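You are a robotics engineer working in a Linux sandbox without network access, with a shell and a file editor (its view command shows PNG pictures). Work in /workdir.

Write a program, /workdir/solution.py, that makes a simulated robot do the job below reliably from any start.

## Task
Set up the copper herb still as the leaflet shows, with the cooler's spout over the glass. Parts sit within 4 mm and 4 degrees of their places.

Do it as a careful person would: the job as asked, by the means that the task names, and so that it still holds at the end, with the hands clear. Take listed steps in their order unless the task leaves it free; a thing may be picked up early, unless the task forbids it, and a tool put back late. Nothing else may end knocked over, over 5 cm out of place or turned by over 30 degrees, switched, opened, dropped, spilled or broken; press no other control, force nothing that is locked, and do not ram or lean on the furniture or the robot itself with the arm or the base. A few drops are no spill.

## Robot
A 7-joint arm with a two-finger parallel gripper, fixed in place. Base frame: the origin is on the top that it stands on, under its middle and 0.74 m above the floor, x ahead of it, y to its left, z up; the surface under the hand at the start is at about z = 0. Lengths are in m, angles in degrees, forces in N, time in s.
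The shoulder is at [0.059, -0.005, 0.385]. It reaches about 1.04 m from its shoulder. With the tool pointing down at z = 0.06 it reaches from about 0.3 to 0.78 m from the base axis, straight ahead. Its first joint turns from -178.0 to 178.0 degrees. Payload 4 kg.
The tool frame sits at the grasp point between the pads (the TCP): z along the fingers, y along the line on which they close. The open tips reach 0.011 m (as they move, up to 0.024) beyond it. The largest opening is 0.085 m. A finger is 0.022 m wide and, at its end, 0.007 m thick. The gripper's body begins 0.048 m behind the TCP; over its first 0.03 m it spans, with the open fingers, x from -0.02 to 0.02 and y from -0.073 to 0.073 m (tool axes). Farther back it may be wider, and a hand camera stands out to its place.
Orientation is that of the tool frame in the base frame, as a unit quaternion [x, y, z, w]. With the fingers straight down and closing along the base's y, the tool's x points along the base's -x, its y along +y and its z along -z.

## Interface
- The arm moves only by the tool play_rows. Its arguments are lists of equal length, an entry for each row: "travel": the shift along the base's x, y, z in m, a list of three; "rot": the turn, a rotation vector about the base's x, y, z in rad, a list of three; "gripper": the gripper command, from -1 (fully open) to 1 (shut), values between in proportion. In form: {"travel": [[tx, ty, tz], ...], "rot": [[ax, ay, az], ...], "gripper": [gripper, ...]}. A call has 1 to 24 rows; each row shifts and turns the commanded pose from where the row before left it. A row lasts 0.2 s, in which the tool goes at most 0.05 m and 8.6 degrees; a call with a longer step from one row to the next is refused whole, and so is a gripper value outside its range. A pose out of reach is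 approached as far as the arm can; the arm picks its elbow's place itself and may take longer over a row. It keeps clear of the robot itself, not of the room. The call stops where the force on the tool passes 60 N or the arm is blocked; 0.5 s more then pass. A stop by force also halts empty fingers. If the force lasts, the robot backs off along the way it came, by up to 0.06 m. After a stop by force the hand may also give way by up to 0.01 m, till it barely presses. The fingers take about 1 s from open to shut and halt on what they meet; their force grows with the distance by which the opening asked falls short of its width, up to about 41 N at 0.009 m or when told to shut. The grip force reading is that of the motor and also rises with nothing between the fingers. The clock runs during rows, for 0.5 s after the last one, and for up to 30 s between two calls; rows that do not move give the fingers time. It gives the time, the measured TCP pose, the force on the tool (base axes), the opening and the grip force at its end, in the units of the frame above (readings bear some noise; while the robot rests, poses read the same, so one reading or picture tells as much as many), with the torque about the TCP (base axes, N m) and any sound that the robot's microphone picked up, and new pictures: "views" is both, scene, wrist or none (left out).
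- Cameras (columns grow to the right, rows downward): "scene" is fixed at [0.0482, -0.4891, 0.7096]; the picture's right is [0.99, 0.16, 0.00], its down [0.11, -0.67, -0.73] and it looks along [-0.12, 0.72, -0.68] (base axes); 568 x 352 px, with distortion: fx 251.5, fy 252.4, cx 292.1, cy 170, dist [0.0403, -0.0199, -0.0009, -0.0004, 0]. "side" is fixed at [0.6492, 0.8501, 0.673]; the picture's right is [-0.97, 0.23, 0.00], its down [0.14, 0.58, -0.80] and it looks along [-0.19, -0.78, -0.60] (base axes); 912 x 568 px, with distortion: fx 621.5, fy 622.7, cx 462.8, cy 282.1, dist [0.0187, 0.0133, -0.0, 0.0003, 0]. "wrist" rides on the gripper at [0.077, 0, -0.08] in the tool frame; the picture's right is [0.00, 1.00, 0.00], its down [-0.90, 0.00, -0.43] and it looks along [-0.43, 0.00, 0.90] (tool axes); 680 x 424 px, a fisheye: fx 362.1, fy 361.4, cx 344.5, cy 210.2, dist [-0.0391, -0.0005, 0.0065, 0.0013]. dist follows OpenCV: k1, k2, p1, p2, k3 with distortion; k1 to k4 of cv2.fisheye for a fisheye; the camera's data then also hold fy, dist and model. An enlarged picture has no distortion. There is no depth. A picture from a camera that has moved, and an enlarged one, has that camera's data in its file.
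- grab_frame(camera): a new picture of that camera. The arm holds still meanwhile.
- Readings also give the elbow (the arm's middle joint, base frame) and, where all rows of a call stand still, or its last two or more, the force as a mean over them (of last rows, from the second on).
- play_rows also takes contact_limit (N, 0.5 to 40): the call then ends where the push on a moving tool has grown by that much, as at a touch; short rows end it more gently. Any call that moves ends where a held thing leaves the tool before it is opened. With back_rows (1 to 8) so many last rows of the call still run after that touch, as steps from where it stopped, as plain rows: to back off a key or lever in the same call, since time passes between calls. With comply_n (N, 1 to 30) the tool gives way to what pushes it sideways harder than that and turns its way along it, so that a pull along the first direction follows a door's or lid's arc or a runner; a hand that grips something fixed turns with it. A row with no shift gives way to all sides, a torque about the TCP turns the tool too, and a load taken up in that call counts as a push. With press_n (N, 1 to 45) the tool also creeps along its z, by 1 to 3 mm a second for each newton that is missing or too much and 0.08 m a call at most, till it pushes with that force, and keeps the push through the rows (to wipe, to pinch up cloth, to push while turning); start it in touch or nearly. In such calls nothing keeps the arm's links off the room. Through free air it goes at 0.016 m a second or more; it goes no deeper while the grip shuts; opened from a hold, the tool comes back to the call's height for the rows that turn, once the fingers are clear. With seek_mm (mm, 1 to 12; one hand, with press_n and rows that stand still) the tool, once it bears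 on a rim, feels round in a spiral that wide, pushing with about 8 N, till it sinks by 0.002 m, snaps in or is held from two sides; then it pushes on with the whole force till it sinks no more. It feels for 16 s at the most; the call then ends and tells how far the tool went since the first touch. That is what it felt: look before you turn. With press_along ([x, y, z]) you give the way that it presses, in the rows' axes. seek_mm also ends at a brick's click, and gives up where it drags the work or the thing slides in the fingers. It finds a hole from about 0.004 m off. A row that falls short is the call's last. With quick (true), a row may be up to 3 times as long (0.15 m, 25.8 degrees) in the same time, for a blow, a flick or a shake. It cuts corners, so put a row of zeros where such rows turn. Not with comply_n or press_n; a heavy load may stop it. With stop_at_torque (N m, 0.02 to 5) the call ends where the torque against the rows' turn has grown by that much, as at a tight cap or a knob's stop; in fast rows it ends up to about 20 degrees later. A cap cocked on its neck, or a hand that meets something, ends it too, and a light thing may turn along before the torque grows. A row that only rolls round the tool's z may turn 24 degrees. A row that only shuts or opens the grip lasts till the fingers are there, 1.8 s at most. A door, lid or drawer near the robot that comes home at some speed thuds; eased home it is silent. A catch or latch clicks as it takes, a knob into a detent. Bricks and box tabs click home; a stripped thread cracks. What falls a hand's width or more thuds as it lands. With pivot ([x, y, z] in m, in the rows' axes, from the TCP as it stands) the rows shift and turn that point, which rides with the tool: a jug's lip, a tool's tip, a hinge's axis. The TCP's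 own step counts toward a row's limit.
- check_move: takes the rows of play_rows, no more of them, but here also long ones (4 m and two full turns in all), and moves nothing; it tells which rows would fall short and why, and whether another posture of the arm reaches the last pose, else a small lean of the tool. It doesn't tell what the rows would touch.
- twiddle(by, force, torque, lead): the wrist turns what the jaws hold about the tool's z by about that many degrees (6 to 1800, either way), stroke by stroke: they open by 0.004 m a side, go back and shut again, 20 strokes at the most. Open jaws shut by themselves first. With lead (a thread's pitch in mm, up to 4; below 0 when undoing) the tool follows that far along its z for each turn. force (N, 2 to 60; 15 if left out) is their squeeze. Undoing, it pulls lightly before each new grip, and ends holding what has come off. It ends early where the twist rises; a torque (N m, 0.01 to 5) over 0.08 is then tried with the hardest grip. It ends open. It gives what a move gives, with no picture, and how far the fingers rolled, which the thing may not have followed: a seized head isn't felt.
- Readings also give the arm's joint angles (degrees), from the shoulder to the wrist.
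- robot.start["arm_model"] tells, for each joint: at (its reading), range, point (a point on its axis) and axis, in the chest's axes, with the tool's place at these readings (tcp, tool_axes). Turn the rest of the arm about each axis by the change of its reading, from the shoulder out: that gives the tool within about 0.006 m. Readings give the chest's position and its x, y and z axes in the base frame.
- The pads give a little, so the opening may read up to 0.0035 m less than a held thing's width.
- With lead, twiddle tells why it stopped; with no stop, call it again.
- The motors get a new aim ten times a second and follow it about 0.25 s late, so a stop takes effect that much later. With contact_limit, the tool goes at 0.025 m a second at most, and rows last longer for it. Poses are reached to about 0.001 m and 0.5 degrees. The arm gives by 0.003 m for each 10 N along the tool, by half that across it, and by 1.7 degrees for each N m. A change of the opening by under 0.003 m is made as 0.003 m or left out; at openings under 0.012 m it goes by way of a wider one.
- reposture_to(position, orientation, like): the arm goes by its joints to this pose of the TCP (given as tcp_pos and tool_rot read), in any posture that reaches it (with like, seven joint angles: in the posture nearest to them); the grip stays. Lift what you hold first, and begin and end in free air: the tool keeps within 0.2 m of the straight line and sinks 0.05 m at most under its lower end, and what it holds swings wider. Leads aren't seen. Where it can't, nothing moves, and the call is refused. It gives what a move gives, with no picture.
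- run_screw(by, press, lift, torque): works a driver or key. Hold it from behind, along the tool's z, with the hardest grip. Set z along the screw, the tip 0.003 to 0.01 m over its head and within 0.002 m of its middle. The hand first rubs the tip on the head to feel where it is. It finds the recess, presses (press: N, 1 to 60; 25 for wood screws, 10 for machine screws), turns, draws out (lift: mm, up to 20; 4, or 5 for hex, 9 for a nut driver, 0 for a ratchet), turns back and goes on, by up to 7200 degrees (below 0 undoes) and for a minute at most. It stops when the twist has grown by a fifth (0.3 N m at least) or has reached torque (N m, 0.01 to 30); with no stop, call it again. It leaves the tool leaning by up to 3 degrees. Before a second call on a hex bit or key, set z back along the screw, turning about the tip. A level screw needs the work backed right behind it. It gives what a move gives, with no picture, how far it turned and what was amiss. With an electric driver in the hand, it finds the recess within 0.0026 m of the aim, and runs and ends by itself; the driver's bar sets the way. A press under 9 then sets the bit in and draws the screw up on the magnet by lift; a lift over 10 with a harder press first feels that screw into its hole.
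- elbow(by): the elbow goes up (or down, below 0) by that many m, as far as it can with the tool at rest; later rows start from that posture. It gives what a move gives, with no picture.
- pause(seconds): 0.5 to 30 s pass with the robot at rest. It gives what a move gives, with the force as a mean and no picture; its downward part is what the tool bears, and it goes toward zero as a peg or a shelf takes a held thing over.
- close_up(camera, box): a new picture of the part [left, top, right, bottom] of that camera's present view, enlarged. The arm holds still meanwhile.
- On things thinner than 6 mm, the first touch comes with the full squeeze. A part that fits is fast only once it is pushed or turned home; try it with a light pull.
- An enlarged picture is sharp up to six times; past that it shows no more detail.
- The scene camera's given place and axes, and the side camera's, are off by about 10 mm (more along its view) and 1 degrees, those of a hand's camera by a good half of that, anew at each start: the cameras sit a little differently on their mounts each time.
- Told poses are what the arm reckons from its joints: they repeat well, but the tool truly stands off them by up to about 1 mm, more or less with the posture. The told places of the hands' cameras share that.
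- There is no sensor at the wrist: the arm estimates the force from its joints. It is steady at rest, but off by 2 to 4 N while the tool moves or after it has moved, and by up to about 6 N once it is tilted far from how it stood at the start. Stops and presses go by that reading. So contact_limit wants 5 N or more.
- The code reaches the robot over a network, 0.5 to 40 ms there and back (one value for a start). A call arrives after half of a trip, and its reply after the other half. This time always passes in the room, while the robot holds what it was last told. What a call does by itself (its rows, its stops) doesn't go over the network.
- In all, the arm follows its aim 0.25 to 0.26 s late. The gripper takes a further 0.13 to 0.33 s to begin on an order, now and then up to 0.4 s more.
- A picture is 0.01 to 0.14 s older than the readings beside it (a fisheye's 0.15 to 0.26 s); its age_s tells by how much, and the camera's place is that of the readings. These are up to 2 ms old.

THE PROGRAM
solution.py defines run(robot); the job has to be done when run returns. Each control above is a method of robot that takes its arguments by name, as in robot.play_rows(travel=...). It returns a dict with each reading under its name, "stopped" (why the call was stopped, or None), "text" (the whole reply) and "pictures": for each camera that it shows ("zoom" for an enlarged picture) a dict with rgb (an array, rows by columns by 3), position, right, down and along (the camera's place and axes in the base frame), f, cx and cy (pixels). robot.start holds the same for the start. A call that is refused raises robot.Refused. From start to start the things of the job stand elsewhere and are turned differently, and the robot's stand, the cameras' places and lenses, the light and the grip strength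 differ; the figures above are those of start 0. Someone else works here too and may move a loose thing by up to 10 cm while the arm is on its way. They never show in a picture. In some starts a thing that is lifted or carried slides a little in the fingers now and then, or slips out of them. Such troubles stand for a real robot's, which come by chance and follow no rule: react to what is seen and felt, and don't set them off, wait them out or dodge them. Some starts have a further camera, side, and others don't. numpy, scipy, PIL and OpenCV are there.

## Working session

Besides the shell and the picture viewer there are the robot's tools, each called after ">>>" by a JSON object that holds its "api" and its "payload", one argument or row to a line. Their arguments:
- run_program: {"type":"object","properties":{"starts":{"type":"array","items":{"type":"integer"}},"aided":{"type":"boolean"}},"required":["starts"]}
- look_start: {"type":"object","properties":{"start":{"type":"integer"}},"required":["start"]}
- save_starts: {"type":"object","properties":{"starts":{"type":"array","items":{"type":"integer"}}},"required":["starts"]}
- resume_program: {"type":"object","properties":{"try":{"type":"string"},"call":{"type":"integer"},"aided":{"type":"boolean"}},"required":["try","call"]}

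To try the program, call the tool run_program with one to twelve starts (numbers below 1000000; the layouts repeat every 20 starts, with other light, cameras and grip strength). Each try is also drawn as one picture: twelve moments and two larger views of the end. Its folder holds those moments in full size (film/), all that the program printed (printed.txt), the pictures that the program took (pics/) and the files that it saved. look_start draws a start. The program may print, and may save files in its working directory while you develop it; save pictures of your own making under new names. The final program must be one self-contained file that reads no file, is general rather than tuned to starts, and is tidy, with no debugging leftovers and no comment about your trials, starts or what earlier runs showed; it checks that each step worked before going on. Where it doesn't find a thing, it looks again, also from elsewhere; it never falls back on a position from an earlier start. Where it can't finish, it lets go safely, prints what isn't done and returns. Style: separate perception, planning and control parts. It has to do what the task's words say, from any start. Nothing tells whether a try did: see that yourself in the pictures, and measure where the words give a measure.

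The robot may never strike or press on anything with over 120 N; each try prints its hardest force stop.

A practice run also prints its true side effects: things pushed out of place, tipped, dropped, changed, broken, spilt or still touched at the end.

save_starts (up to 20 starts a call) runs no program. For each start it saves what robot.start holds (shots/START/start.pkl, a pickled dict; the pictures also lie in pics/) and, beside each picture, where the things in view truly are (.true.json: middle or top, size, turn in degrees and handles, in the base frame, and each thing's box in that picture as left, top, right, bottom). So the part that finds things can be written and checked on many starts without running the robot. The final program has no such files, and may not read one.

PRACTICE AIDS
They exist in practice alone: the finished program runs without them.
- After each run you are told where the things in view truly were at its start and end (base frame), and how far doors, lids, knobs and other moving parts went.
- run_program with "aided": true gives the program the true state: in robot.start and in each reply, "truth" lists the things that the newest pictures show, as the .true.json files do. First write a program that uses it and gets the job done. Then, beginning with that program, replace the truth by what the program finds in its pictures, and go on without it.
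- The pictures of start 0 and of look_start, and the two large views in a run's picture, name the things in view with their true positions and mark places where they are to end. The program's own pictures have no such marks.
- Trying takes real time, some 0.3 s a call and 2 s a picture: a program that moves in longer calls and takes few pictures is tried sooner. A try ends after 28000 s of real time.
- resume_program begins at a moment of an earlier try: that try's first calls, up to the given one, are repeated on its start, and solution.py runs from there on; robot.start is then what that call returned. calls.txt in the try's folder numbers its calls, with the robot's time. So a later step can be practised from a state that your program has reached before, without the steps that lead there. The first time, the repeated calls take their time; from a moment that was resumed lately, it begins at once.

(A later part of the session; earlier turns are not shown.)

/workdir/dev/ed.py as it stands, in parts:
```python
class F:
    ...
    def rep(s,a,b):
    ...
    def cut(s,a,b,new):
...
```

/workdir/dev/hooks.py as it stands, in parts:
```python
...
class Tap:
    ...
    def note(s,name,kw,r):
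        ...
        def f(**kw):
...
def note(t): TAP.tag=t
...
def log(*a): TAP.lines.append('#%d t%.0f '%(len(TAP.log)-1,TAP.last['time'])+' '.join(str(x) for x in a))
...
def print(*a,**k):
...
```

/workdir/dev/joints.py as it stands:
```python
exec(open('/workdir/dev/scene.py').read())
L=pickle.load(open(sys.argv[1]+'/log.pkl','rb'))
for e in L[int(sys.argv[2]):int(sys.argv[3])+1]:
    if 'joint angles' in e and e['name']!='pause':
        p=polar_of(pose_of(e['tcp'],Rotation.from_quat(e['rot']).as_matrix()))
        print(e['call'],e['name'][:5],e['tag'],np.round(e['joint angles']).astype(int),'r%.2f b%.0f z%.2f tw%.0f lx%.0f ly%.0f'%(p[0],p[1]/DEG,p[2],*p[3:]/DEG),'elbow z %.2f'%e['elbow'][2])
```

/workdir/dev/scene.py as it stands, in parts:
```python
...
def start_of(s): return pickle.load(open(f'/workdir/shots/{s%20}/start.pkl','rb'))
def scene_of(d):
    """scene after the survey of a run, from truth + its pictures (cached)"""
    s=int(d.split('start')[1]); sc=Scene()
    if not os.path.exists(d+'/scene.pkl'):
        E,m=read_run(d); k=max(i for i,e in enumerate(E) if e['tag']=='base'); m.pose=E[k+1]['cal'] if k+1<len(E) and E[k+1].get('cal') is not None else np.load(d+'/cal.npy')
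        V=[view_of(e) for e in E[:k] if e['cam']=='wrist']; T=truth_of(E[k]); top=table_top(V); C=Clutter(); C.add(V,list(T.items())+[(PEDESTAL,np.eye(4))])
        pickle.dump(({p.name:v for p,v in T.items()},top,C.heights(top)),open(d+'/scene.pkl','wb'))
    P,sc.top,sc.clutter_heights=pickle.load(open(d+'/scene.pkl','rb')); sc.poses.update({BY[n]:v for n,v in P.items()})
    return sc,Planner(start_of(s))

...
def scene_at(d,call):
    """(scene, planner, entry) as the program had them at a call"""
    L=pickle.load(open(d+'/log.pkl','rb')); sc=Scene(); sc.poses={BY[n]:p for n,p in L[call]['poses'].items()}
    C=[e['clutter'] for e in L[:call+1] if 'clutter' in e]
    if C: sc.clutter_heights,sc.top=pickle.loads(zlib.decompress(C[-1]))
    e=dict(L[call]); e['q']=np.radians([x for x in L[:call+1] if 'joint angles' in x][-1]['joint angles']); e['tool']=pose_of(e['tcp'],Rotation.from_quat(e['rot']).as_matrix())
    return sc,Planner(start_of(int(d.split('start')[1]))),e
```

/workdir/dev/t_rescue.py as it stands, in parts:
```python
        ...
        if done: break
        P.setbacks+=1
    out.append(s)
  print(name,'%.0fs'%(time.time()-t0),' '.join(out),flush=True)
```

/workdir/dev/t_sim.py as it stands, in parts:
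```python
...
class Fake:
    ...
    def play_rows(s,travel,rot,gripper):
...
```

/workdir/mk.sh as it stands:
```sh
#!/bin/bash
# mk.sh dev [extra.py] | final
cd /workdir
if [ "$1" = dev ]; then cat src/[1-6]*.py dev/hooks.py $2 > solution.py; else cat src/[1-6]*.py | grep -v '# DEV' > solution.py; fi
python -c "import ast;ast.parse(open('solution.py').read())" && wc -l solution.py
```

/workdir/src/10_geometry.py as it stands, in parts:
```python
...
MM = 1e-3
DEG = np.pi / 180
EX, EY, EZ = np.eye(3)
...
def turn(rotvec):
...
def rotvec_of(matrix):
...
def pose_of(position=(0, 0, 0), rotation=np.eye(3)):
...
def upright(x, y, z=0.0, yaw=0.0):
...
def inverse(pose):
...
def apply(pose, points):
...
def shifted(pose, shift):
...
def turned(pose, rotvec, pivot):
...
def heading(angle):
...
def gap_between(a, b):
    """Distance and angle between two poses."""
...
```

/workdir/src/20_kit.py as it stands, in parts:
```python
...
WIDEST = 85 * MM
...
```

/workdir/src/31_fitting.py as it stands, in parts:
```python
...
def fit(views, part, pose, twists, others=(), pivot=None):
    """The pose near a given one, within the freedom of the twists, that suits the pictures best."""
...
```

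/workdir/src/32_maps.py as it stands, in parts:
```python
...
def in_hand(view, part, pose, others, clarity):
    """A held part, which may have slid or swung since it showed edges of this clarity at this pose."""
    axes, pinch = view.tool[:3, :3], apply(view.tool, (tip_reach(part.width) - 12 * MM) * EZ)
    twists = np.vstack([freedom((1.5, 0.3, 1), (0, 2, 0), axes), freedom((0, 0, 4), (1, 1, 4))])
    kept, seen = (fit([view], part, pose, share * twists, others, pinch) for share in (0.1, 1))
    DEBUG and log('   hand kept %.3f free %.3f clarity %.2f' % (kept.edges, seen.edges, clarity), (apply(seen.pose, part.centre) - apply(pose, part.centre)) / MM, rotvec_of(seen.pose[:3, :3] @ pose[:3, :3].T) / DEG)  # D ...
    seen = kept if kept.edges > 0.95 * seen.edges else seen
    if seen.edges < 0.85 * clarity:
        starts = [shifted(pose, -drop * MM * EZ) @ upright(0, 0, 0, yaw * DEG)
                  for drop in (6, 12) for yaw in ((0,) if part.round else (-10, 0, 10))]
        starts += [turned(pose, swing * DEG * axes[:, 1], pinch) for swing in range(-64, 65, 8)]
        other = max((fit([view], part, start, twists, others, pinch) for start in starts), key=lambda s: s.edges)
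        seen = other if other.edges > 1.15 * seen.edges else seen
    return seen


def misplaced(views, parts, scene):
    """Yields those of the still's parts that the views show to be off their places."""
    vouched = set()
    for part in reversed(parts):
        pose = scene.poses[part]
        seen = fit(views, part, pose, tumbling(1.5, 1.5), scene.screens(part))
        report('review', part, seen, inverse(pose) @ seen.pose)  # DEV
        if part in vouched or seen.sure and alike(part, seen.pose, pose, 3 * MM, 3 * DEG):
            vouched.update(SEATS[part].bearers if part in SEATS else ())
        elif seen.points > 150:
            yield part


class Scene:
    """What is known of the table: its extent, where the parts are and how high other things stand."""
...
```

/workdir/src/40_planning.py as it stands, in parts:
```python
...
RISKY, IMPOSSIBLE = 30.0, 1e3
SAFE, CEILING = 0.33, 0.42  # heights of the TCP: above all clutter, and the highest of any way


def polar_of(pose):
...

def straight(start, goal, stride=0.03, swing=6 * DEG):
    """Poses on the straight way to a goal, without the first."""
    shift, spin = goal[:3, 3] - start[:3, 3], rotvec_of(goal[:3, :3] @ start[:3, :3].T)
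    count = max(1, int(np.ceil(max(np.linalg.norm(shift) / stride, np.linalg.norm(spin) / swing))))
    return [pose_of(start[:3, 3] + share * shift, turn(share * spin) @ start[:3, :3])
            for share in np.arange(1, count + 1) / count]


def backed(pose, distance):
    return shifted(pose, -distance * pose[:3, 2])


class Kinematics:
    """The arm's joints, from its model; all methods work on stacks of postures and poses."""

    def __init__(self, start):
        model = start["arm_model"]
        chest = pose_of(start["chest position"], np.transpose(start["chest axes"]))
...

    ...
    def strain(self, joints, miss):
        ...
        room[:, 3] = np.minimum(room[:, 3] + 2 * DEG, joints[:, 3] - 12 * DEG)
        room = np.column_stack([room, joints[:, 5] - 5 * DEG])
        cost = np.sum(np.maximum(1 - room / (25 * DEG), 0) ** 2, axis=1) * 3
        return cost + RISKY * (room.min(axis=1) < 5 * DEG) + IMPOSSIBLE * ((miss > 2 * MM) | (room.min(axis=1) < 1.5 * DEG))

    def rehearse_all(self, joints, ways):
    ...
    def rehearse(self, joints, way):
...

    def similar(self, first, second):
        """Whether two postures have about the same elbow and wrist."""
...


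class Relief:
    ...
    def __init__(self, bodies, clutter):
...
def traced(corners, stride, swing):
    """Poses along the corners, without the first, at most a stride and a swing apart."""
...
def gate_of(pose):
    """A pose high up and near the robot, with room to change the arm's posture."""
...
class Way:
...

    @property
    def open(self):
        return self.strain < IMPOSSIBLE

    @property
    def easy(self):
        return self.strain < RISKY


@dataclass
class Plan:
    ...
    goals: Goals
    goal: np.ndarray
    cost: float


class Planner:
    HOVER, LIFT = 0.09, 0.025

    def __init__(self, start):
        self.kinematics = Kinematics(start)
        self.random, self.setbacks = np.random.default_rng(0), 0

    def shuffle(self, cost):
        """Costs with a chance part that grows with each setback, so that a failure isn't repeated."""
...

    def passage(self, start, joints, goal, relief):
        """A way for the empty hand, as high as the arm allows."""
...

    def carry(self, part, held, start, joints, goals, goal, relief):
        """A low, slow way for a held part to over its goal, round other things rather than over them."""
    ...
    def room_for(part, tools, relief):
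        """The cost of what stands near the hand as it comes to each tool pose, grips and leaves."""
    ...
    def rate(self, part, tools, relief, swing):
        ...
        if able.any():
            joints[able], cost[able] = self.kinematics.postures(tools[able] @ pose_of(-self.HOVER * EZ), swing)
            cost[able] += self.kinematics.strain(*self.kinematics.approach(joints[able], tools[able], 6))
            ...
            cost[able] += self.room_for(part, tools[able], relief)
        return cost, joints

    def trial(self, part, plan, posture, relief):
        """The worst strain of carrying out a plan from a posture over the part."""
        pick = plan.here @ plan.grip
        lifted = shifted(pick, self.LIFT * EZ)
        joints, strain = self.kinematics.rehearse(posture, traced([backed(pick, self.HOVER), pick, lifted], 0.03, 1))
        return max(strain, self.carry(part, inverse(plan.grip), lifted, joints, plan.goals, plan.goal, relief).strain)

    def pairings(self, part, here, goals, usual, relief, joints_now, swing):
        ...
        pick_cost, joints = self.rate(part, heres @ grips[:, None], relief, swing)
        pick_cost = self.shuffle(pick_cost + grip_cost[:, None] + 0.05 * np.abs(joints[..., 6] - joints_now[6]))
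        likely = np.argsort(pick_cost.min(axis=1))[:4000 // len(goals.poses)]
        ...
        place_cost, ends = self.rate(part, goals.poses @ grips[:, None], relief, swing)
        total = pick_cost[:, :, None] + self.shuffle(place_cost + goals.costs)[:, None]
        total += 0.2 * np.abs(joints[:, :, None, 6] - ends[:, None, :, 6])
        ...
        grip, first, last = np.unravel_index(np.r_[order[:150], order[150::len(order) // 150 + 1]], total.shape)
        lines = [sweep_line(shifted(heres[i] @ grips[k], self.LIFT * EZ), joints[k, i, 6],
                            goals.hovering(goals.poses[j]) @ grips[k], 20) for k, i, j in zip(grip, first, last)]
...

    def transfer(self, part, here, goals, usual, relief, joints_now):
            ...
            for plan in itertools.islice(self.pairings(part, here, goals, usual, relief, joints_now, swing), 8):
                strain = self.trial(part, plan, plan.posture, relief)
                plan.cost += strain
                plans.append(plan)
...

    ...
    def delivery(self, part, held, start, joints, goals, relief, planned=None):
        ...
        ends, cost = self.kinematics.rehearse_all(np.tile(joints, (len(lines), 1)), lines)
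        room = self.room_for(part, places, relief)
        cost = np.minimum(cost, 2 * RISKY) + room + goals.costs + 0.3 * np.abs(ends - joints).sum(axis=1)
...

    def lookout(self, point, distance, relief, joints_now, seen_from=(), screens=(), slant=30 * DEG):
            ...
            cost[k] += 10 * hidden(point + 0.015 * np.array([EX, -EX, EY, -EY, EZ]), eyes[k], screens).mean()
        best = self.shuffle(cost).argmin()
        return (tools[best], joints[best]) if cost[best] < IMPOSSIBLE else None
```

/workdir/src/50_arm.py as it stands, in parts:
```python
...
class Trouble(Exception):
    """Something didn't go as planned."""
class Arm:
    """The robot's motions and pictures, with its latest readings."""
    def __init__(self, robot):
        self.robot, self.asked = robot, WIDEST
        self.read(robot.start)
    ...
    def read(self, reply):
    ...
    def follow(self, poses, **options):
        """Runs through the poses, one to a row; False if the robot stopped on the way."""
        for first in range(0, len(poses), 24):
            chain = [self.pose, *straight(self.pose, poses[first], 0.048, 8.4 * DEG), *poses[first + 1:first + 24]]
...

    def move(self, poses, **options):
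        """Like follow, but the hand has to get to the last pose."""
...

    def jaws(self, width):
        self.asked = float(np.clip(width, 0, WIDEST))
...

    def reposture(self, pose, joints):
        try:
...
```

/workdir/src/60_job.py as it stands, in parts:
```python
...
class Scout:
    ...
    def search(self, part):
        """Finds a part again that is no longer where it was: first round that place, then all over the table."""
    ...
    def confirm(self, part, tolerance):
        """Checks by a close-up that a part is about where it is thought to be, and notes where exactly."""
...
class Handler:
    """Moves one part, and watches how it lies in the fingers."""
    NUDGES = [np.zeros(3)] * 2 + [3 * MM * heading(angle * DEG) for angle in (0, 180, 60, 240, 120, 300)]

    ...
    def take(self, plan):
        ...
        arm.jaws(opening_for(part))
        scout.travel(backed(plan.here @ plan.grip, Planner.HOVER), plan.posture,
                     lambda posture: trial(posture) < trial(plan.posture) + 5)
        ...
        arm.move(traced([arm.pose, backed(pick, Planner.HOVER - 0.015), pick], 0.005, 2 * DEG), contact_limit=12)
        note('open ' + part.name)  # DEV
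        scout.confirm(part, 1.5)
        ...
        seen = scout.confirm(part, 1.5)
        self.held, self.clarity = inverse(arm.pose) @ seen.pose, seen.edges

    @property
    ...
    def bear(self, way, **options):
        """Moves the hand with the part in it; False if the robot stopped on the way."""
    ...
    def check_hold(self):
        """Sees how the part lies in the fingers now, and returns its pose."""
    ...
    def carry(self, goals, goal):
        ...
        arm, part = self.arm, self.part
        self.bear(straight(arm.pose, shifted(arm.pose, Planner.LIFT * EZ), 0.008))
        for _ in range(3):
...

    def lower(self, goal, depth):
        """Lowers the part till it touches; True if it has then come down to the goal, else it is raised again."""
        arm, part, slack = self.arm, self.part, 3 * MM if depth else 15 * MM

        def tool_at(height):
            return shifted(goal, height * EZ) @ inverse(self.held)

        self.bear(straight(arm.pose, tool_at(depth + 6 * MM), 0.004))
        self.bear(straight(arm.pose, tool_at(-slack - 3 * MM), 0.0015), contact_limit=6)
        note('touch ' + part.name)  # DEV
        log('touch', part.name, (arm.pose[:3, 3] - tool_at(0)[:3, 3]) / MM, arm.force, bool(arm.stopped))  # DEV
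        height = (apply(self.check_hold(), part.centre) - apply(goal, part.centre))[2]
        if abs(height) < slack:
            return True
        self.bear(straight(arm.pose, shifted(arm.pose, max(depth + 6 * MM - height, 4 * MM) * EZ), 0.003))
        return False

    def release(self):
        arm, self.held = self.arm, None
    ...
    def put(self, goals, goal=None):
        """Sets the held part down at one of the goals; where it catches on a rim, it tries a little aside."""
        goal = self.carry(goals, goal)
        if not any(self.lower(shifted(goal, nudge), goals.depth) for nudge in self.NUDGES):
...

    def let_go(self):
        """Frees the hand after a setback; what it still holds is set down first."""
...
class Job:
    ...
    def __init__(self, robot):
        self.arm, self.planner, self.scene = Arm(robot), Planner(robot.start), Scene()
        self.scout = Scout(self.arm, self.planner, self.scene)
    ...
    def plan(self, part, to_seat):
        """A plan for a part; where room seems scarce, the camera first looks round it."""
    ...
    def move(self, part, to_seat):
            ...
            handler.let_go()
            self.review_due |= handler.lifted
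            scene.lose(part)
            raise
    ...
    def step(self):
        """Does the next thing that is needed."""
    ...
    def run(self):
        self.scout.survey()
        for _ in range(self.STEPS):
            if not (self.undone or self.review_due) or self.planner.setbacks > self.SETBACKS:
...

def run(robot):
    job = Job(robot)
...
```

```bash
cd /workdir && PYTHONPATH=dev python - <<'EOF'
from ed import F
with F('src/40_planning.py') as f:
    f.cut('def straight(start','def backed(','''def between(start, goal, count):
    """So many poses on the straight way to a goal, without the first."""
    shift, spin = goal[:3, 3] - start[:3, 3], rotvec_of(goal[:3, :3] @ start[:3, :3].T)
    return [pose_of(start[:3, 3] + share * shift, turn(share * spin) @ start[:3, :3])
            for share in np.arange(1, count + 1) / count]


def straight(start, goal, stride=0.03, swing=6 * DEG):
    return between(start, goal, max(1, int(np.ceil(np.max(np.divide(gap_between(start, goal), (stride, swing)))))))


''')
    f.rep('''        room = np.column_stack([room, joints[:, 5] - 5 * DEG])
        cost = np.sum(np.maximum(1 - room / (25 * DEG), 0) ** 2, axis=1) * 3
        return cost + RISKY * (room.min(axis=1) < 5 * DEG) + IMPOSSIBLE * ((miss > 2 * MM) | (room.min(axis=1) < 1.5 * DEG))
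''','''        room = np.column_stack([room, np.maximum(np.abs(joints[:, 5]) - 5 * DEG, 2 * DEG)])
        cost, least = 3 * np.sum(np.maximum(1 - room / (25 * DEG), 0) ** 2, axis=1), room.min(axis=1)
        cost += 5 * (joints[:, 5] < 0) + RISKY * (least < 5 * DEG)
        return cost + IMPOSSIBLE * ((miss > 2 * MM) | (least < 1.5 * DEG))
''')
    f.rep('''    def similar(self''','''    def paced(self, start, joints, poses):
        """The poses, with more between them where a joint would have to turn fast."""
        rows = [start]
        for pose in poses:
            before, joints = joints, self.rehearse(joints, [pose])[0]
            count = max(len(straight(rows[-1], pose, 0.048, 8.4 * DEG)), np.abs(joints - before).max() / (9 * DEG))
            rows += between(rows[-1], pose, int(np.ceil(count)))
        return rows[1:]

    def similar(self''')
    f.cut('    def __init__(self, start):\n        self.kinematics','    def passage(','''    def __init__(self, kinematics):
        self.kinematics, self.random, self.mishaps = kinematics, np.random.default_rng(0), []

    def shunned(self, tools):
        """The cost of tool poses for being like those with which something has gone wrong."""
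        cost = np.zeros(tools.shape[:-2])
        for mishap in self.mishaps:
            near = np.linalg.norm(tools[..., :3, 3] - mishap[:3, 3], axis=-1) < 0.05
            cost += 5 * near * np.exp(-2 * np.sum((tools - mishap)[..., :3, :3] ** 2, axis=(-1, -2)))
        return cost

''')
    f.rep("        return cost, joints\n\n    def trial","        return cost + self.shunned(tools), joints\n\n    def trial")
    f.rep("pick_cost = self.shuffle(pick_cost + grip_cost[:, None] + 0.05 * np.abs(joints[..., 6] - joints_now[6]))","pick_cost += grip_cost[:, None] + 0.05 * np.abs(joints[..., 6] - joints_now[6])")
    f.rep("self.shuffle(place_cost + goals.costs)[:, None]","(place_cost + goals.costs)[:, None]")
    f.rep("""                strain = self.trial(part, plan, plan.posture, relief)
""","""                way_up = self.passage(plan.hover, plan.posture, gate_of(plan.hover), relief)
                strain = max(way_up.strain, self.trial(part, plan, plan.posture, relief))
""")
    f.rep("""    goal: np.ndarray
    cost: float
""","""    goal: np.ndarray
    cost: float

    @property
    def pick(self):
        return self.here @ self.grip

    @property
    def hover(self):
        return backed(self.pick, HOVER)
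""")
    f.rep("    HOVER, LIFT = 0.09, 0.025\n\n","")
    f.rep("SAFE, CEILING = 0.33, 0.42  # heights of the TCP: above all clutter, and the highest of any way\n","SAFE, CEILING = 0.33, 0.42  # heights of the TCP: above all clutter, and the highest of any way\nHOVER, LIFT = 0.09, 0.025   # from how far the hand comes to a grip, and how far it then rises straight up\n")
    f.rep("""        pick = plan.here @ plan.grip
        lifted = shifted(pick, self.LIFT * EZ)
        joints, strain = self.kinematics.rehearse(posture, traced([backed(pick, self.HOVER), pick, lifted], 0.03, 1))
""","""        lifted = shifted(plan.pick, LIFT * EZ)
        joints, strain = self.kinematics.rehearse(posture, traced([plan.hover, plan.pick, lifted], 0.03, 1))
""")
    f.rep("pose_of(-self.HOVER * EZ)","pose_of(-HOVER * EZ)"); f.rep("grips[k], self.LIFT * EZ)","grips[k], LIFT * EZ)")
    f.rep("room = self.room_for(part, places, relief)","room = self.room_for(part, pose_of(3 * MM * EZ) @ places, relief)")
    f.rep("best = self.shuffle(cost).argmin()","best = np.argmin(cost + self.random.uniform(0, min(len(self.mishaps), 3), len(cost)))")
with F('src/50_arm.py') as f:
    f.rep("self.robot, self.asked = robot, WIDEST","self.robot, self.kinematics, self.asked = robot, Kinematics(robot.start), WIDEST")
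    f.cut("        for first in range(0, len(poses), 24):","    def move(",'''        while len(poses):
            poses = self.kinematics.paced(self.pose, self.joints, poses)
            chain, poses = [self.pose, *poses[:24]], poses[24:]
            travel = [(b[:3, 3] - a[:3, 3]).tolist() for a, b in zip(chain, chain[1:])]
            rot = [rotvec_of(b[:3, :3] @ a[:3, :3].T).tolist() for a, b in zip(chain, chain[1:])]
            self.read(self.robot.play_rows(travel=travel, rot=rot, gripper=[self.command] * len(rot), **options))
            if self.stopped or gap_between(self.pose, chain[-1])[0] > 0.01:
                return False
        return True

''')
    f.cut("    def jaws(","    def reposture(",'''    @property
    def command(self):
        return 1 - 2 * self.asked / WIDEST

    def jaws(self, width):
        self.asked = float(np.clip(width, 0, WIDEST))
        self.read(self.robot.play_rows(travel=[[0.0] * 3], rot=[[0.0] * 3], gripper=[self.command]))

''')
with F('src/31_fitting.py') as f:
    f.rep('''    @property
    def sure(self):''','''    @property
    def weight(self):
        return self.edges * self.points

    @property
    def sure(self):''')
with F('src/32_maps.py') as f:
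    f.cut("    seen = kept if kept.edges","def misplaced(",'''    seen = kept if kept.weight > 0.9 * seen.weight else seen
    if seen.weight < 0.85 * clarity:
        starts = [shifted(pose, -drop * MM * EZ) @ upright(0, 0, 0, yaw * DEG)
                  for drop in (6, 12) for yaw in ((0,) if part.round else (-10, 0, 10))]
        swung = [turned(pose, swing * DEG * axes[:, 1], pinch) for swing in range(-64, 65, 8)]
        starts += [start for start in swung if apply(start, part.centre)[2] < apply(pose, part.centre)[2] - 1 * MM]
        other = max((fit([view], part, start, twists, others, pinch) for start in starts), key=lambda s: s.weight)
        seen = other if other.sure and other.weight > 1.3 * seen.weight else seen
    return seen


''')
    f.rep("since it showed edges of this clarity at this pose","since it was seen at this pose with this weight")
    f.rep("'   hand kept %.3f free %.3f clarity %.2f' % (kept.edges, seen.edges, clarity)","'   hand kept %.0f free %.0f clarity %.0f' % (kept.weight, seen.weight, clarity)")
with F('src/60_job.py') as f:
    f.cut("        scout.travel(backed(plan.here","        note('open '",'''        scout.travel(plan.hover, plan.posture, lambda posture: trial(posture) < trial(plan.posture) + 5)
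        if trial(arm.joints) >= IMPOSSIBLE:
            raise Trouble(f"the arm has come to the {part.name} in a bad posture")
        note('hover ' + part.name)  # DEV
        pick = scout.confirm(part, 3).pose @ plan.grip
        arm.move(traced([arm.pose, backed(pick, HOVER - 0.015), pick], 0.005, 2 * DEG), contact_limit=10)
''')
    f.rep("seen.pose, seen.edges\n","seen.pose, seen.weight\n")
    f.rep("Planner.LIFT","LIFT")
    f.cut("    def lower(self","    def release(",'''    def lower(self, goal, depth):
        """Lowers the part till it touches; True if it has then come down to the goal."""
        arm, part, slack = self.arm, self.part, 3 * MM if depth else 15 * MM

        def tool_at(height):
            return shifted(goal, height * EZ) @ inverse(self.held)

        def arrived(pose):
            return abs(apply(pose, part.centre)[2] - apply(goal, part.centre)[2]) < slack

        self.bear(straight(arm.pose, tool_at(depth + 12 * MM), 0.004))
        self.bear(straight(arm.pose, tool_at(-slack - 3 * MM), 0.0015), contact_limit=6)
        note('touch ' + part.name)  # DEV
        log('touch', part.name, (arm.pose[:3, 3] - tool_at(0)[:3, 3]) / MM, arm.force, bool(arm.stopped))  # DEV
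        return arrived(arm.pose @ self.held) or arrived(self.check_hold())

''')
    f.cut("        goal = self.carry(goals, goal)","    def let_go(",'''        for nudge in self.NUDGES:
            goal = self.carry(goals, goal)
            if self.lower(shifted(goal, nudge), goals.depth):
                self.scene.poses[self.part] = goal
                return self.release()
        raise Trouble(f"the {self.part.name} doesn't go down into its place")

''')
    f.rep("self.arm, self.planner, self.scene = Arm(robot), Planner(robot.start), Scene()","self.arm, self.scene = Arm(robot), Scene()\n        self.planner = Planner(self.arm.kinematics)")
    f.rep("""            self.review_due |= handler.lifted
""","""            self.planner.mishaps += [plan.pick, plan.goal @ plan.grip][:1 + handler.lifted]
            self.review_due |= handler.lifted
""")
    f.cut("        for _ in range(self.STEPS):","def run(robot)",'''        setbacks = 0
        for _ in range(self.STEPS):
            if not (self.undone or self.review_due) or setbacks > self.SETBACKS:
                return
            try:
                self.step()
            except Trouble as trouble:
                print(f"Setback: {trouble}.")
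                setbacks += 1


''')
with F('dev/scene.py') as f:
    f.s=f.s.replace("Planner(start_of(s))","Planner(Kinematics(start_of(s)))").replace("Planner(start_of(int(d.split('start')[1])))","Planner(Kinematics(start_of(int(d.split('start')[1]))))")
with F('dev/t_rescue.py') as f: f.rep("        P.setbacks+=1\n","")
EOF
cat dev/ed.py; grep -n "HOVER\|LIFT" src/*.py; ./mk.sh dev
```

```text
class F:
    def __init__(s,p): s.p='/workdir/'+p; s.s=open(s.p).read()
    def __enter__(s): return s
    def __exit__(s,*e):
        if e[0] is None: open(s.p,'w').write(s.s)
    def rep(s,a,b):
        assert s.s.count(a)==1,(s.s.count(a),a); s.s=s.s.replace(a,b)
    def cut(s,a,b,new):
        "replace from a up to (not including) b; b None = to the end"
        assert s.s.count(a)==1,(s.s.count(a),a); i=s.s.index(a); j=s.s.index(b,i+1) if b else len(s.s); s.s=s.s[:i]+new+s.s[j:]
src/40_planning.py:9:HOVER, LIFT = 0.09, 0.025   # from how far the hand comes to a grip, and how far it then rises straight up
src/40_planning.py:346:        return backed(self.pick, HOVER)
src/40_planning.py:403:            joints[able], cost[able] = self.kinematics.postures(tools[able] @ pose_of(-HOVER * EZ), swing)
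src/40_planning.py:412:        lifted = shifted(plan.pick, LIFT * EZ)
src/40_planning.py:432:        lines = [sweep_line(shifted(heres[i] @ grips[k], LIFT * EZ), joints[k, i, 6],
src/60_job.py:186:        arm.move(traced([arm.pose, backed(pick, HOVER - 0.015), pick], 0.005, 2 * DEG), contact_limit=10)
src/60_job.py:223:        self.bear(straight(arm.pose, shifted(arm.pose, LIFT * EZ), 0.008))
2061 solution.py
```

>>> {"api": "run_program", "payload": {
  "starts": [7,13,1,2,3,4],
  "aided": true
}}

```text
start 7: the program ran to its end; ended at 498 s after 246 calls; force stops 0; side effects: none; picture: runs/020_start7/film.png
truly, at the start (base frame, m): still base middle [0.331, -0.157, 0.058], turned 69.0 degrees; spirit burner middle [0.235, 0.357, 0.02], turned -150.0 degrees; iron pot stand middle [0.169, 0.218, 0.029], turned 128.0 degrees; copper still pot middle [0.408, 0.19, 0.047], turned -48.0 degrees; herb basket middle [0.302, 0.262, 0.022], turned -65.0 degrees; copper onion dome middle [0.672, -0.271, 0.044], turned -167.0 degrees; liqueur glass middle [0.623, -0.111, 0.034], turned -20.0 degrees; copper cooler middle [0.506, -0.308, 0.053], turned -81.0 degrees; swan neck pipe middle [0.521, -0.006, 0.074], turned -62.0 degrees; pipe rest middle [0.521, -0.006, 0.04], turned -62.0 degrees; leaflet middle [0.692, 0.23, 0.133], turned -47.0 degrees
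truly, at the end (base frame, m): still base middle [0.331, -0.157, 0.058], turned 69.0 degrees; spirit burner middle [0.299, -0.241, 0.035], turned -111.0 degrees; iron pot stand middle [0.298, -0.242, 0.044], turned 77.0 degrees; copper still pot middle [0.298, -0.241, 0.113], turned -124.0 degrees; herb basket middle [0.298, -0.242, 0.154], turned -50.0 degrees; copper onion dome middle [0.297, -0.242, 0.21], turned -165.0 degrees; liqueur glass middle [0.37, -0.054, 0.049], turned -56.0 degrees; copper cooler middle [0.354, -0.097, 0.153], turned 69.0 degrees; swan neck pipe middle [0.322, -0.179, 0.249], turned 69.0 degrees

start 13: the program ran to its end; ended at 444 s after 230 calls; force stops 0; side effects: none; picture: runs/020_start13/film.png
truly, at the start (base frame, m): still base middle [0.412, -0.146, 0.058], turned 51.0 degrees; spirit burner middle [0.189, -0.018, 0.02], turned 179.0 degrees; iron pot stand middle [0.185, 0.226, 0.029], turned 57.0 degrees; copper still pot middle [0.371, 0.128, 0.047], turned -44.0 degrees; herb basket middle [0.277, 0.291, 0.022], turned 96.0 degrees; copper onion dome middle [0.635, -0.358, 0.044], turned 63.0 degrees; liqueur glass middle [0.562, -0.193, 0.034], turned -16.0 degrees; copper cooler middle [0.677, -0.139, 0.053], turned -125.0 degrees; swan neck pipe middle [0.535, 0.053, 0.074], turned -44.0 degrees
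truly, at the end (base frame, m): still base middle [0.412, -0.146, 0.058], turned 51.0 degrees; spirit burner middle [0.356, -0.216, 0.035], turned 95.0 degrees; iron pot stand middle [0.356, -0.216, 0.044], turned 6.0 degrees; copper still pot middle [0.356, -0.216, 0.113], turned -105.0 degrees; herb basket middle [0.356, -0.215, 0.154], turned -53.0 degrees; copper onion dome middle [0.355, -0.215, 0.21], turned 63.0 degrees; liqueur glass middle [0.483, -0.06, 0.049], turned 5.0 degrees; copper cooler middle [0.453, -0.096, 0.153], turned 51.0 degrees; swan neck pipe middle [0.398, -0.164, 0.249], turned 50.0 degrees

start 1: the program ran to its end; ended at 455 s after 243 calls; force stops 0; side effects: none; picture: runs/020_start1/film.png
truly, at the start (base frame, m): still base middle [0.299, 0.001, 0.058], turned 60.0 degrees; spirit burner middle [0.554, 0.139, 0.02], turned 75.0 degrees; iron pot stand middle [0.611, 0.263, 0.029], turned -143.0 degrees; copper still pot middle [0.536, -0.019, 0.047], turned -136.0 degrees; herb basket middle [0.632, 0.075, 0.022], turned -156.0 degrees; copper onion dome middle [0.051, -0.191, 0.044], turned 127.0 degrees; liqueur glass middle [0.07, -0.302, 0.034], turned -25.0 degrees; copper cooler middle [0.261, -0.303, 0.053], turned -10.0 degrees; swan neck pipe middle [0.383, -0.192, 0.074], turned -165.0 degrees; pipe rest middle [0.383, -0.192, 0.04], turned -165.0 degrees; leaflet middle [0.578, -0.338, 0.133], turned -140.0 degrees; wicker basket middle [0.863, 0.0, 0.065], turned -133.0 degrees
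truly, at the end (base frame, m): still base middle [0.299, 0.001, 0.058], turned 60.0 degrees; spirit burner middle [0.253, -0.077, 0.035], turned -61.0 degrees; iron pot stand middle [0.254, -0.077, 0.044], turned -83.0 degrees; copper still pot middle [0.253, -0.078, 0.113], turned 149.0 degrees; herb basket middle [0.253, -0.079, 0.154], turned 100.0 degrees; copper onion dome middle [0.254, -0.078, 0.21], turned -173.0 degrees; liqueur glass middle [0.356, 0.097, 0.049], turned 124.0 degrees; copper cooler middle [0.332, 0.057, 0.153], turned 60.0 degrees; swan neck pipe middle [0.288, -0.019, 0.249], turned 60.0 degrees; pipe rest middle [0.383, -0.192, 0.04], turned -165.0 degrees

start 2: the program ran to its end; ended at 462 s after 232 calls; force stops 0; side effects: none; picture: runs/020_start2/film.png
truly, at the start (base frame, m): still base middle [0.162, -0.462, 0.058], turned -1.0 degrees; spirit burner middle [0.203, -0.046, 0.02], turned 12.0 degrees; iron pot stand middle [0.161, -0.232, 0.029], turned -23.0 degrees; copper still pot middle [0.378, -0.146, 0.047], turned 4.0 degrees; herb basket middle [0.392, 0.017, 0.022], turned 71.0 degrees; copper onion dome middle [0.155, -0.705, 0.044], turned 13.0 degrees; liqueur glass middle [0.315, -0.673, 0.034], turned 113.0 degrees; copper cooler middle [0.157, -0.581, 0.053], turned 172.0 degrees; swan neck pipe middle [0.426, -0.385, 0.074], turned -89.0 degrees; pipe rest middle [0.426, -0.385, 0.04], turned -89.0 degrees; leaflet middle [0.605, -0.419, 0.133], turned -81.0 degrees
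truly, at the end (base frame, m): still base middle [0.162, -0.462, 0.058], turned -1.0 degrees; spirit burner middle [0.072, -0.459, 0.035], turned -95.0 degrees; iron pot stand middle [0.072, -0.459, 0.044], turned -55.0 degrees; copper still pot middle [0.072, -0.46, 0.113], turned -56.0 degrees; herb basket middle [0.072, -0.461, 0.154], turned -139.0 degrees; copper onion dome middle [0.072, -0.46, 0.21], turned 13.0 degrees; liqueur glass middle [0.274, -0.464, 0.049], turned 67.0 degrees; copper cooler middle [0.227, -0.463, 0.153], turned -2.0 degrees; swan neck pipe middle [0.139, -0.461, 0.249], turned -1.0 degrees

start 3: the program ran to its end; ended at 693 s after 345 calls; force stops 0; side effects: none; picture: runs/020_start3/film.png
truly, at the start (base frame, m): still base middle [0.429, -0.228, 0.058], turned 35.0 degrees; spirit burner middle [0.431, -0.008, 0.02], turned -43.0 degrees; iron pot stand middle [0.317, 0.062, 0.029], turned 100.0 degrees; copper still pot middle [0.532, 0.072, 0.047], turned -55.0 degrees; herb basket middle [0.366, 0.2, 0.022], turned 147.0 degrees; copper onion dome middle [0.748, -0.403, 0.044], turned -125.0 degrees; liqueur glass middle [0.58, -0.282, 0.034], turned -156.0 degrees; copper cooler middle [0.758, -0.225, 0.053], turned -92.0 degrees; swan neck pipe middle [0.644, -0.098, 0.074], turned -60.0 degrees; pipe rest middle [0.644, -0.098, 0.04], turned -60.0 degrees; leaflet middle [0.809, 0.087, 0.133], turned -50.0 degrees
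truly, at the end (base frame, m): still base middle [0.429, -0.228, 0.058], turned 35.0 degrees; spirit burner middle [0.355, -0.28, 0.035], turned -83.0 degrees; iron pot stand middle [0.355, -0.28, 0.044], turned 72.0 degrees; copper still pot middle [0.354, -0.28, 0.113], turned -21.0 degrees; herb basket middle [0.354, -0.28, 0.154], turned -123.0 degrees; copper onion dome middle [0.354, -0.28, 0.21], turned -65.0 degrees; liqueur glass middle [0.52, -0.164, 0.049], turned 173.0 degrees; copper cooler middle [0.482, -0.19, 0.153], turned 36.0 degrees; swan neck pipe middle [0.409, -0.241, 0.249], turned 35.0 degrees
#77 Setback: the glass slipped out of the fingers.
#174 Setback: the pot stand slipped out of the fingers.

start 4: the program ran to its end; ended at 532 s after 273 calls; force stops 0; side effects: none; picture: runs/020_start4/film.png
truly, at the start (base frame, m): still base middle [0.464, 0.184, 0.058], turned 39.0 degrees; spirit burner middle [0.663, 0.203, 0.02], turned -30.0 degrees; iron pot stand middle [0.797, 0.429, 0.029], turned 139.0 degrees; copper still pot middle [0.75, 0.135, 0.047], turned -132.0 degrees; herb basket middle [0.699, 0.341, 0.022], turned -19.0 degrees; copper onion dome middle [0.298, -0.137, 0.044], turned -101.0 degrees; liqueur glass middle [0.366, -0.023, 0.034], turned 10.0 degrees; copper cooler middle [0.471, -0.151, 0.053], turned 170.0 degrees; swan neck pipe middle [0.577, 0.013, 0.074], turned -150.0 degrees; pipe rest middle [0.577, 0.013, 0.04], turned -150.0 degrees
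truly, at the end (base frame, m): still base middle [0.464, 0.184, 0.058], turned 39.0 degrees; spirit burner middle [0.394, 0.126, 0.035], turned -77.0 degrees; iron pot stand middle [0.394, 0.126, 0.044], turned 28.0 degrees; copper still pot middle [0.395, 0.127, 0.113], turned 168.0 degrees; herb basket middle [0.395, 0.127, 0.154], turned 42.0 degrees; copper onion dome middle [0.396, 0.126, 0.21], turned -56.0 degrees; liqueur glass middle [0.551, 0.254, 0.049], turned 50.0 degrees; copper cooler middle [0.515, 0.226, 0.153], turned 40.0 degrees; swan neck pipe middle [0.448, 0.169, 0.249], turned 40.0 degrees; pipe rest middle [0.577, 0.013, 0.04], turned -150.0 degrees
#67 Setback: the spirit burner is not where it should be.
```

```bash
cd /workdir && cat > dev/summ.py <<'EOF'
"""notable lines of runs"""
import sys,re,glob
for pat in sys.argv[1:]:
  for f in sorted(glob.glob(f'/workdir/runs/{pat}*/log.txt')):
    out=[]
    for l in open(f):
        l=l.rstrip(); w=l.split()
        if len(w)<3: continue
        k=w[2]; m=re.search(r'e(-?[\d.]+) c([\d.]+) n(\d+) lean ([\d.]+)',l); er=re.search(r'err \[([^\]]*)\] yaw (\S+) tilt (\S+)',l); ch=re.search(r'change \[([^\]]*)\] \[([^\]]*)\]',l)
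        bad=False
        if m:
            e,c,n,lean=map(float,m.groups())
            if k=='cand': bad=e<.22
            elif k=='review': bad=n>150 and (e<.2 or c<.25)
            else: bad=e<.22 or c<.2 or n<70
            if er and k not in('cand',): bad|=max(abs(float(x)) for x in er.group(1).split())>2.5 or abs(float(er.group(2)))>2
            if ch and n>150*(k=='review'): bad|=max(abs(float(x)) for x in (ch.group(1)+' '+ch.group(2)).split())>2
        elif k=='touch': bad=max(abs(float(x)) for x in re.search(r'\[([^\]]*)\]',l).group(1).split())>2 or 'False' in l
        elif k=='plan': bad=float(re.search(r'cost (\S+)',l).group(1))>12 or 'depth 0' in l
        elif k=='PRINT': bad='PRINT    ' not in l and 'set up' not in l
        else: bad=k!='hand'
        if bad: out.append('   '+l[:165])
    print(f.split('/')[-2]); print('\n'.join(out)) if out else None
EOF
python dev/summ.py 020; python dev/calls.py runs/020_start3 71 78 glass | cut -c1-150; python dev/calls.py runs/020_start3 167 175 stand | cut -c1-150; grep "#9[0-9] \|#1[89][0-9] " runs/020_start3/log.txt | cut -c1-150
```

```text
020_start1
   #199 t376 touch cooler [ 0.2  0.  12.1] [2.5 0.7 0.8] True
020_start13
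   #13 t27 REFUSED it found no way there; nothing moved
   #129 t247 plan herb basket cost 13.3 depth 28 lean 0>0 tool 44>44
020_start2
020_start3
   #77 t157 PRINT Setback: the glass slipped out of the fingers.
   #106 t230 found glass e0.34 c0.72 n978 lean 86.0 err [ 0.6 -0.1 -3.6] yaw 0.0 tilt 86
   #116 t250 plan glass cost 13.8 depth 0 lean 86>0 tool 11>75
   #120 t258 hover glass e0.36 c0.95 n326 lean 86.0 err [ 0.1  0.  -3.6] yaw 0.0 tilt 86
   #123 t264 open glass e0.31 c0.68 n326 lean 86.0 err [ 0.6  0.3 -3.8] yaw 0.0 tilt 86
   #126 t267 shut glass e0.27 c0.66 n274 lean 86.0 err [ 0.6 -0.5 -2.9] yaw 0.0 tilt 87
   #174 t354 PRINT Setback: the pot stand slipped out of the fingers.
   #305 t621 above cooler e0.55 c0.89 n312 lean 0.5 err [ 0.7 -0.3  1.1] yaw -0.0 tilt 0 change [-0.3 -1.2 -4.3] [ 0.5  0.2 -4.4]
020_start4
   #48 t82 cand glass e0.21 c0.66 n902 lean 0.0 err [-0.7 -0.2  0. ] yaw 0.0 tilt 0
   #63 t128 open spirit burner e0.01 c0.00 n241 lean 0.0 err [-58.6 -33.2  -0. ] yaw 0.0 tilt 0
   #67 t139 PRINT Setback: the spirit burner is not where it should be.
020_start7
   #26 t45 REFUSED it found no way there; nothing moved
   #44 t82 tight spirit burner 53.2
71 close_up shut glass None [0.5828, -0.2805, 0.0699] w 0.0473 None None  
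      [0.58, -0.282, 0.034] -156.0 0
72 play_rows shut glass 144.0 [0.5823, -0.2807, 0.0954] w 0.0473 39.8 [1.4, 2.3, -2.4]  
      [0.58, -0.282, 0.06] -156.0 0
73 play_rows shut glass 145.6 [0.5634, -0.2359, 0.1278] w 0.0184 0.8 [0.0, 1.0, -1.9] stopped in row 5: the held thing left the tool; the commande 
      [0.605, -0.313, 0.022] -150.0 86
74 pause shut glass 148.1 [0.5637, -0.2361, 0.128] w 0.0 29.5 [-0.3, 0.5, -1.2]  
      [0.605, -0.313, 0.022] -150.0 86
75 play_rows shut glass 150.0 [0.5638, -0.236, 0.1279] w 0.0639 0.1 [-0.4, 0.5, -1.2]  
      [0.605, -0.313, 0.022] -150.0 86
76 play_rows shut glass 153.8 [0.5783, -0.2258, 0.2068] w 0.0639 0.1 [0.7, 3.1, -1.9]  
      [0.605, -0.313, 0.022] -150.0 86
77 pause shut glass 157.3 [0.578, -0.226, 0.2064] w 0.0639 0.2 [0.7, 3.0, -1.9]  
      [0.605, -0.313, 0.022] -150.0 86
78 play_rows search glass 159.9 [0.5278, -0.25, 0.2608] w 0.0639 0.2 [2.0, 1.6, -1.6]  
      [0.605, -0.313, 0.022] -150.0 86
167 pause shut pot stand 340.2 [0.3327, 0.0231, 0.0613] w 0.0065 40.7 [1.3, 1.2, -0.3]  
      [0.317, 0.062, 0.029] 101.0 0
168 close_up shut pot stand None [0.3327, 0.0231, 0.0613] w 0.0065 None None  
      [0.317, 0.062, 0.029] 101.0 0
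169 play_rows shut pot stand 341.8 [0.3318, 0.023, 0.0867] w 0.0065 41.1 [1.8, 3.3, -3.3]  
      [0.316, 0.061, 0.055] 101.0 0
170 play_rows shut pot stand 343.4 [0.3251, -0.0269, 0.0861] w 0.0 30.6 [0.5, 2.9, -1.0] stopped in row 6: the held thing left the tool; the commande 
      [0.315, 0.025, 0.029] 98.0 0
171 pause shut pot stand 345.9 [0.3251, -0.0268, 0.086] w 0.0 30.1 [0.7, 3.2, -1.0]  
      [0.315, 0.025, 0.029] 98.0 0
172 play_rows shut pot stand 347.2 [0.325, -0.0268, 0.0859] w 0.0221 0.0 [0.7, 3.2, -0.9]  
      [0.315, 0.025, 0.029] 98.0 0
173 play_rows shut pot stand 351.0 [0.3569, -0.0239, 0.1602] w 0.0221 0.0 [-0.2, 2.8, -1.3]  
      [0.315, 0.025, 0.029] 98.0 0
174 pause shut pot stand 354.5 [0.3567, -0.024, 0.1598] w 0.0221 0.0 [-0.2, 2.9, -1.4]  
      [0.315, 0.025, 0.029] 98.0 0
175 play_rows search pot stand 357.1 [0.4284, 0.0142, 0.2352] w 0.0221 0.2 [1.0, 3.0, 0.5]  
      [0.315, 0.025, 0.029] 98.0 0
#94 t192 PRINT       glass 101 [(0.14, 0.24, 0.78, 86), (0.14, 0.26, 0.76, 87), (0.14, 0.26, 0.76, 87), (0.14, 0.26, 0.76, 87), (0.14, 0.23, 0.77, 86)
#94 t192 cand glass e0.24 c0.78 n917 lean 86.0 err [ 1.2 -0.3 -4.2] yaw 0.0 tilt 86
#187 t379 PRINT       pot stand 66 [(0.27, 0.3, 0.88, 0), (0.04, 0.11, 0.36, 90), (0.04, 0.09, 0.3, 90), (0.04, 0.11, 0.36, 90), (0.04, 0.11, 0.34, 90
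#187 t379 cand pot stand e0.30 c0.88 n2111 lean 0.0 err [ 0.3 -0.4  0. ] yaw 0.0 tilt 0
#187 t379 found pot stand e0.30 c0.88 n2111 lean 0.0 err [ 0.3 -0.4  0. ] yaw 0.0 tilt 0
#199 t416 review glass e0.29 c0.68 n516 lean 0.5 err [-0.  -0.6  0.3] yaw 0.0 tilt 0 change [-0.2 -0.4  0.1] [-0.5  0.  -0. ]
#199 t416 review spirit burner e0.56 c0.86 n642 lean 0.1 err [-0.2 -0.8  0.5] yaw 0.0 tilt 0 change [0.7 0.3 0.4] [ 0.1 -0.   0. ]
#199 t416 review still base e0.49 c0.96 n2689 lean 0.2 err [-0.5 -0.5  0.3] yaw 0.2 tilt 0 change [-0.2 -0.3  0.3] [0.1 0.1 0. ]
#199 t416 plan pot stand cost 1.4 depth 8 lean 0>0 tool 24>24
```

```bash
cd /workdir && grep "cooler\|base" runs/020_start1/log.txt | cut -c1-170; python dev/calls.py runs/020_start1 196 208 cooler | cut -c1-150
```

```text
#51 t91 base still base e0.60 c1.00 n2680 lean 0.0 err [ 0.5 -0.4  0. ] yaw -0.3 tilt 0
#51 t91 PRINT       cooler 4 [(0.24, 0.34, 0.92, 0), (0.02, 0.07, 0.01, 0), (0.02, 0.05, 0.41, 0), (0.01, 0.03, 0.0, 0)]
#51 t91 cand cooler e0.36 c0.92 n901 lean 0.0 err [ 0.4 -0.9  0. ] yaw 1.1 tilt 0
#51 t91 found cooler e0.36 c0.92 n901 lean 0.0 err [ 0.4 -0.9  0. ] yaw 1.1 tilt 0
#182 t346 plan cooler cost 0.8 depth 16 lean 0>0 tool 12>12
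#186 t352 hover cooler e0.48 c0.86 n405 lean 0.0 err [-0.2 -0.6  0.1] yaw 0.1 tilt 0
#189 t358 open cooler e0.48 c0.88 n395 lean 0.0 err [ 0.  -0.5  0.4] yaw 0.0 tilt 0
#192 t361 shut cooler e0.46 c0.92 n314 lean 0.0 err [ 0.5 -0.5  0.5] yaw -0.0 tilt 0
#197 t372 above cooler e0.50 c0.93 n313 lean 0.2 err [0.1 0.1 0.7] yaw -0.6 tilt 0 change [-0. -0. -0.] [ 0.   0.1 -0. ]
#199 t376 touch cooler [ 0.2  0.  12.1] [2.5 0.7 0.8] True
#201 t377 touch cooler e0.45 c0.91 n313 lean 1.9 err [-0.1  0.3  2.2] yaw 0.0 tilt 2 change [ 0.1 -0.1 -0.3] [1.3 1.4 0.1]
#205 t381 above cooler e0.51 c0.91 n314 lean 0.2 err [0.2 0.5 1.4] yaw -0.5 tilt 0 change [-0.   0.   0.1] [-0.1 -0.   0.1]
#207 t386 touch cooler [0.2 0.2 0.7] [0.6 0.3 0.6] True
#211 t393 done cooler e0.48 c0.83 n369 lean 0.0 err [0.5 0.4 0.5] yaw 0.1 tilt 0
#243 t455 review cooler e0.50 c0.87 n899 lean 0.2 err [0.3 0.5 0.3] yaw 0.1 tilt 0 change [-0.   0.2 -0.3] [-0.2 -0.   0. ]
#243 t455 review still base e0.39 c0.96 n1514 lean 0.1 err [ 0.3 -0.2  0.4] yaw -0.4 tilt 0 change [-0.   0.3  0.4] [-0.1 -0.  -0. ]
196 pause above cooler 372.1 [0.3233, 0.0384, 0.2026] w 0.058 24.9 [0.6, 2.1, -0.7]  
      [0.333, 0.056, 0.184] 60.0 0
197 close_up above cooler None [0.3233, 0.0384, 0.2026] w 0.058 None None  
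      [0.333, 0.056, 0.184] 60.0 0
198 play_rows above cooler 373.0 [0.3228, 0.0401, 0.1994] w 0.058 24.4 [-0.7, 0.7, -0.1]  
      [0.332, 0.058, 0.18] 60.0 0
199 play_rows above cooler 376.3 [0.3232, 0.0395, 0.1834] w 0.058 25.1 [2.5, 0.7, 0.8] stopped in row 14: the force on the tool changed by as much  
      [0.333, 0.057, 0.164] 60.0 2
200 pause touch cooler 377.3 [0.3232, 0.0395, 0.1834] w 0.058 24.3 [2.7, 0.8, 0.7]  
      [0.333, 0.057, 0.164] 60.0 2
201 close_up touch cooler None [0.3232, 0.0395, 0.1834] w 0.058 None None  
      [0.333, 0.057, 0.164] 60.0 2
202 play_rows touch cooler 378.9 [0.323, 0.0399, 0.2083] w 0.058 24.9 [1.9, 1.6, -0.1]  
      [0.332, 0.058, 0.189] 60.0 1
203 play_rows touch cooler 379.7 [0.3219, 0.0395, 0.2022] w 0.058 25.1 [1.2, -1.1, 0.0]  
      [0.332, 0.057, 0.183] 60.0 0
204 pause above cooler 380.7 [0.3218, 0.0395, 0.2021] w 0.058 24.9 [1.3, -1.0, 0.0]  
      [0.332, 0.057, 0.183] 60.0 0
205 close_up above cooler None [0.3218, 0.0395, 0.2021] w 0.058 None None  
      [0.332, 0.057, 0.183] 60.0 0
206 play_rows above cooler 381.8 [0.3226, 0.0389, 0.1993] w 0.058 24.8 [-0.3, 1.2, -0.7]  
      [0.333, 0.056, 0.181] 60.0 1
207 play_rows above cooler 386.5 [0.3225, 0.0395, 0.1718] w 0.058 24.7 [0.6, 0.3, 0.6] stopped in row 21: the force on the tool changed by as much  
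      [0.333, 0.057, 0.153] 60.0 0
208 play_rows touch cooler 387.8 [0.322, 0.0392, 0.1715] w 0.0743 0.0 [-0.3, -0.2, 1.3]  
      [0.332, 0.057, 0.153] 60.0 0
```

```bash
cd /workdir && PYTHONPATH=dev python - <<'EOF'
from ed import F
with F('src/60_job.py') as f:
    f.rep("    NUDGES = [np.zeros(3)] * 2 + [3 * MM * heading(angle * DEG) for angle in (0, 180, 60, 240, 120, 300)]",
"""    NUDGES = [size * MM * heading(angle * DEG) for size, angles in (
        (0, (0, 0)), (1.5, (0, 180, 90, 270)), (3.5, (30, 210, 90, 270, 150, 330))) for angle in angles]""")
EOF
./mk.sh dev; cp -r src src_ctx5a
```

```text
2062 solution.py
```

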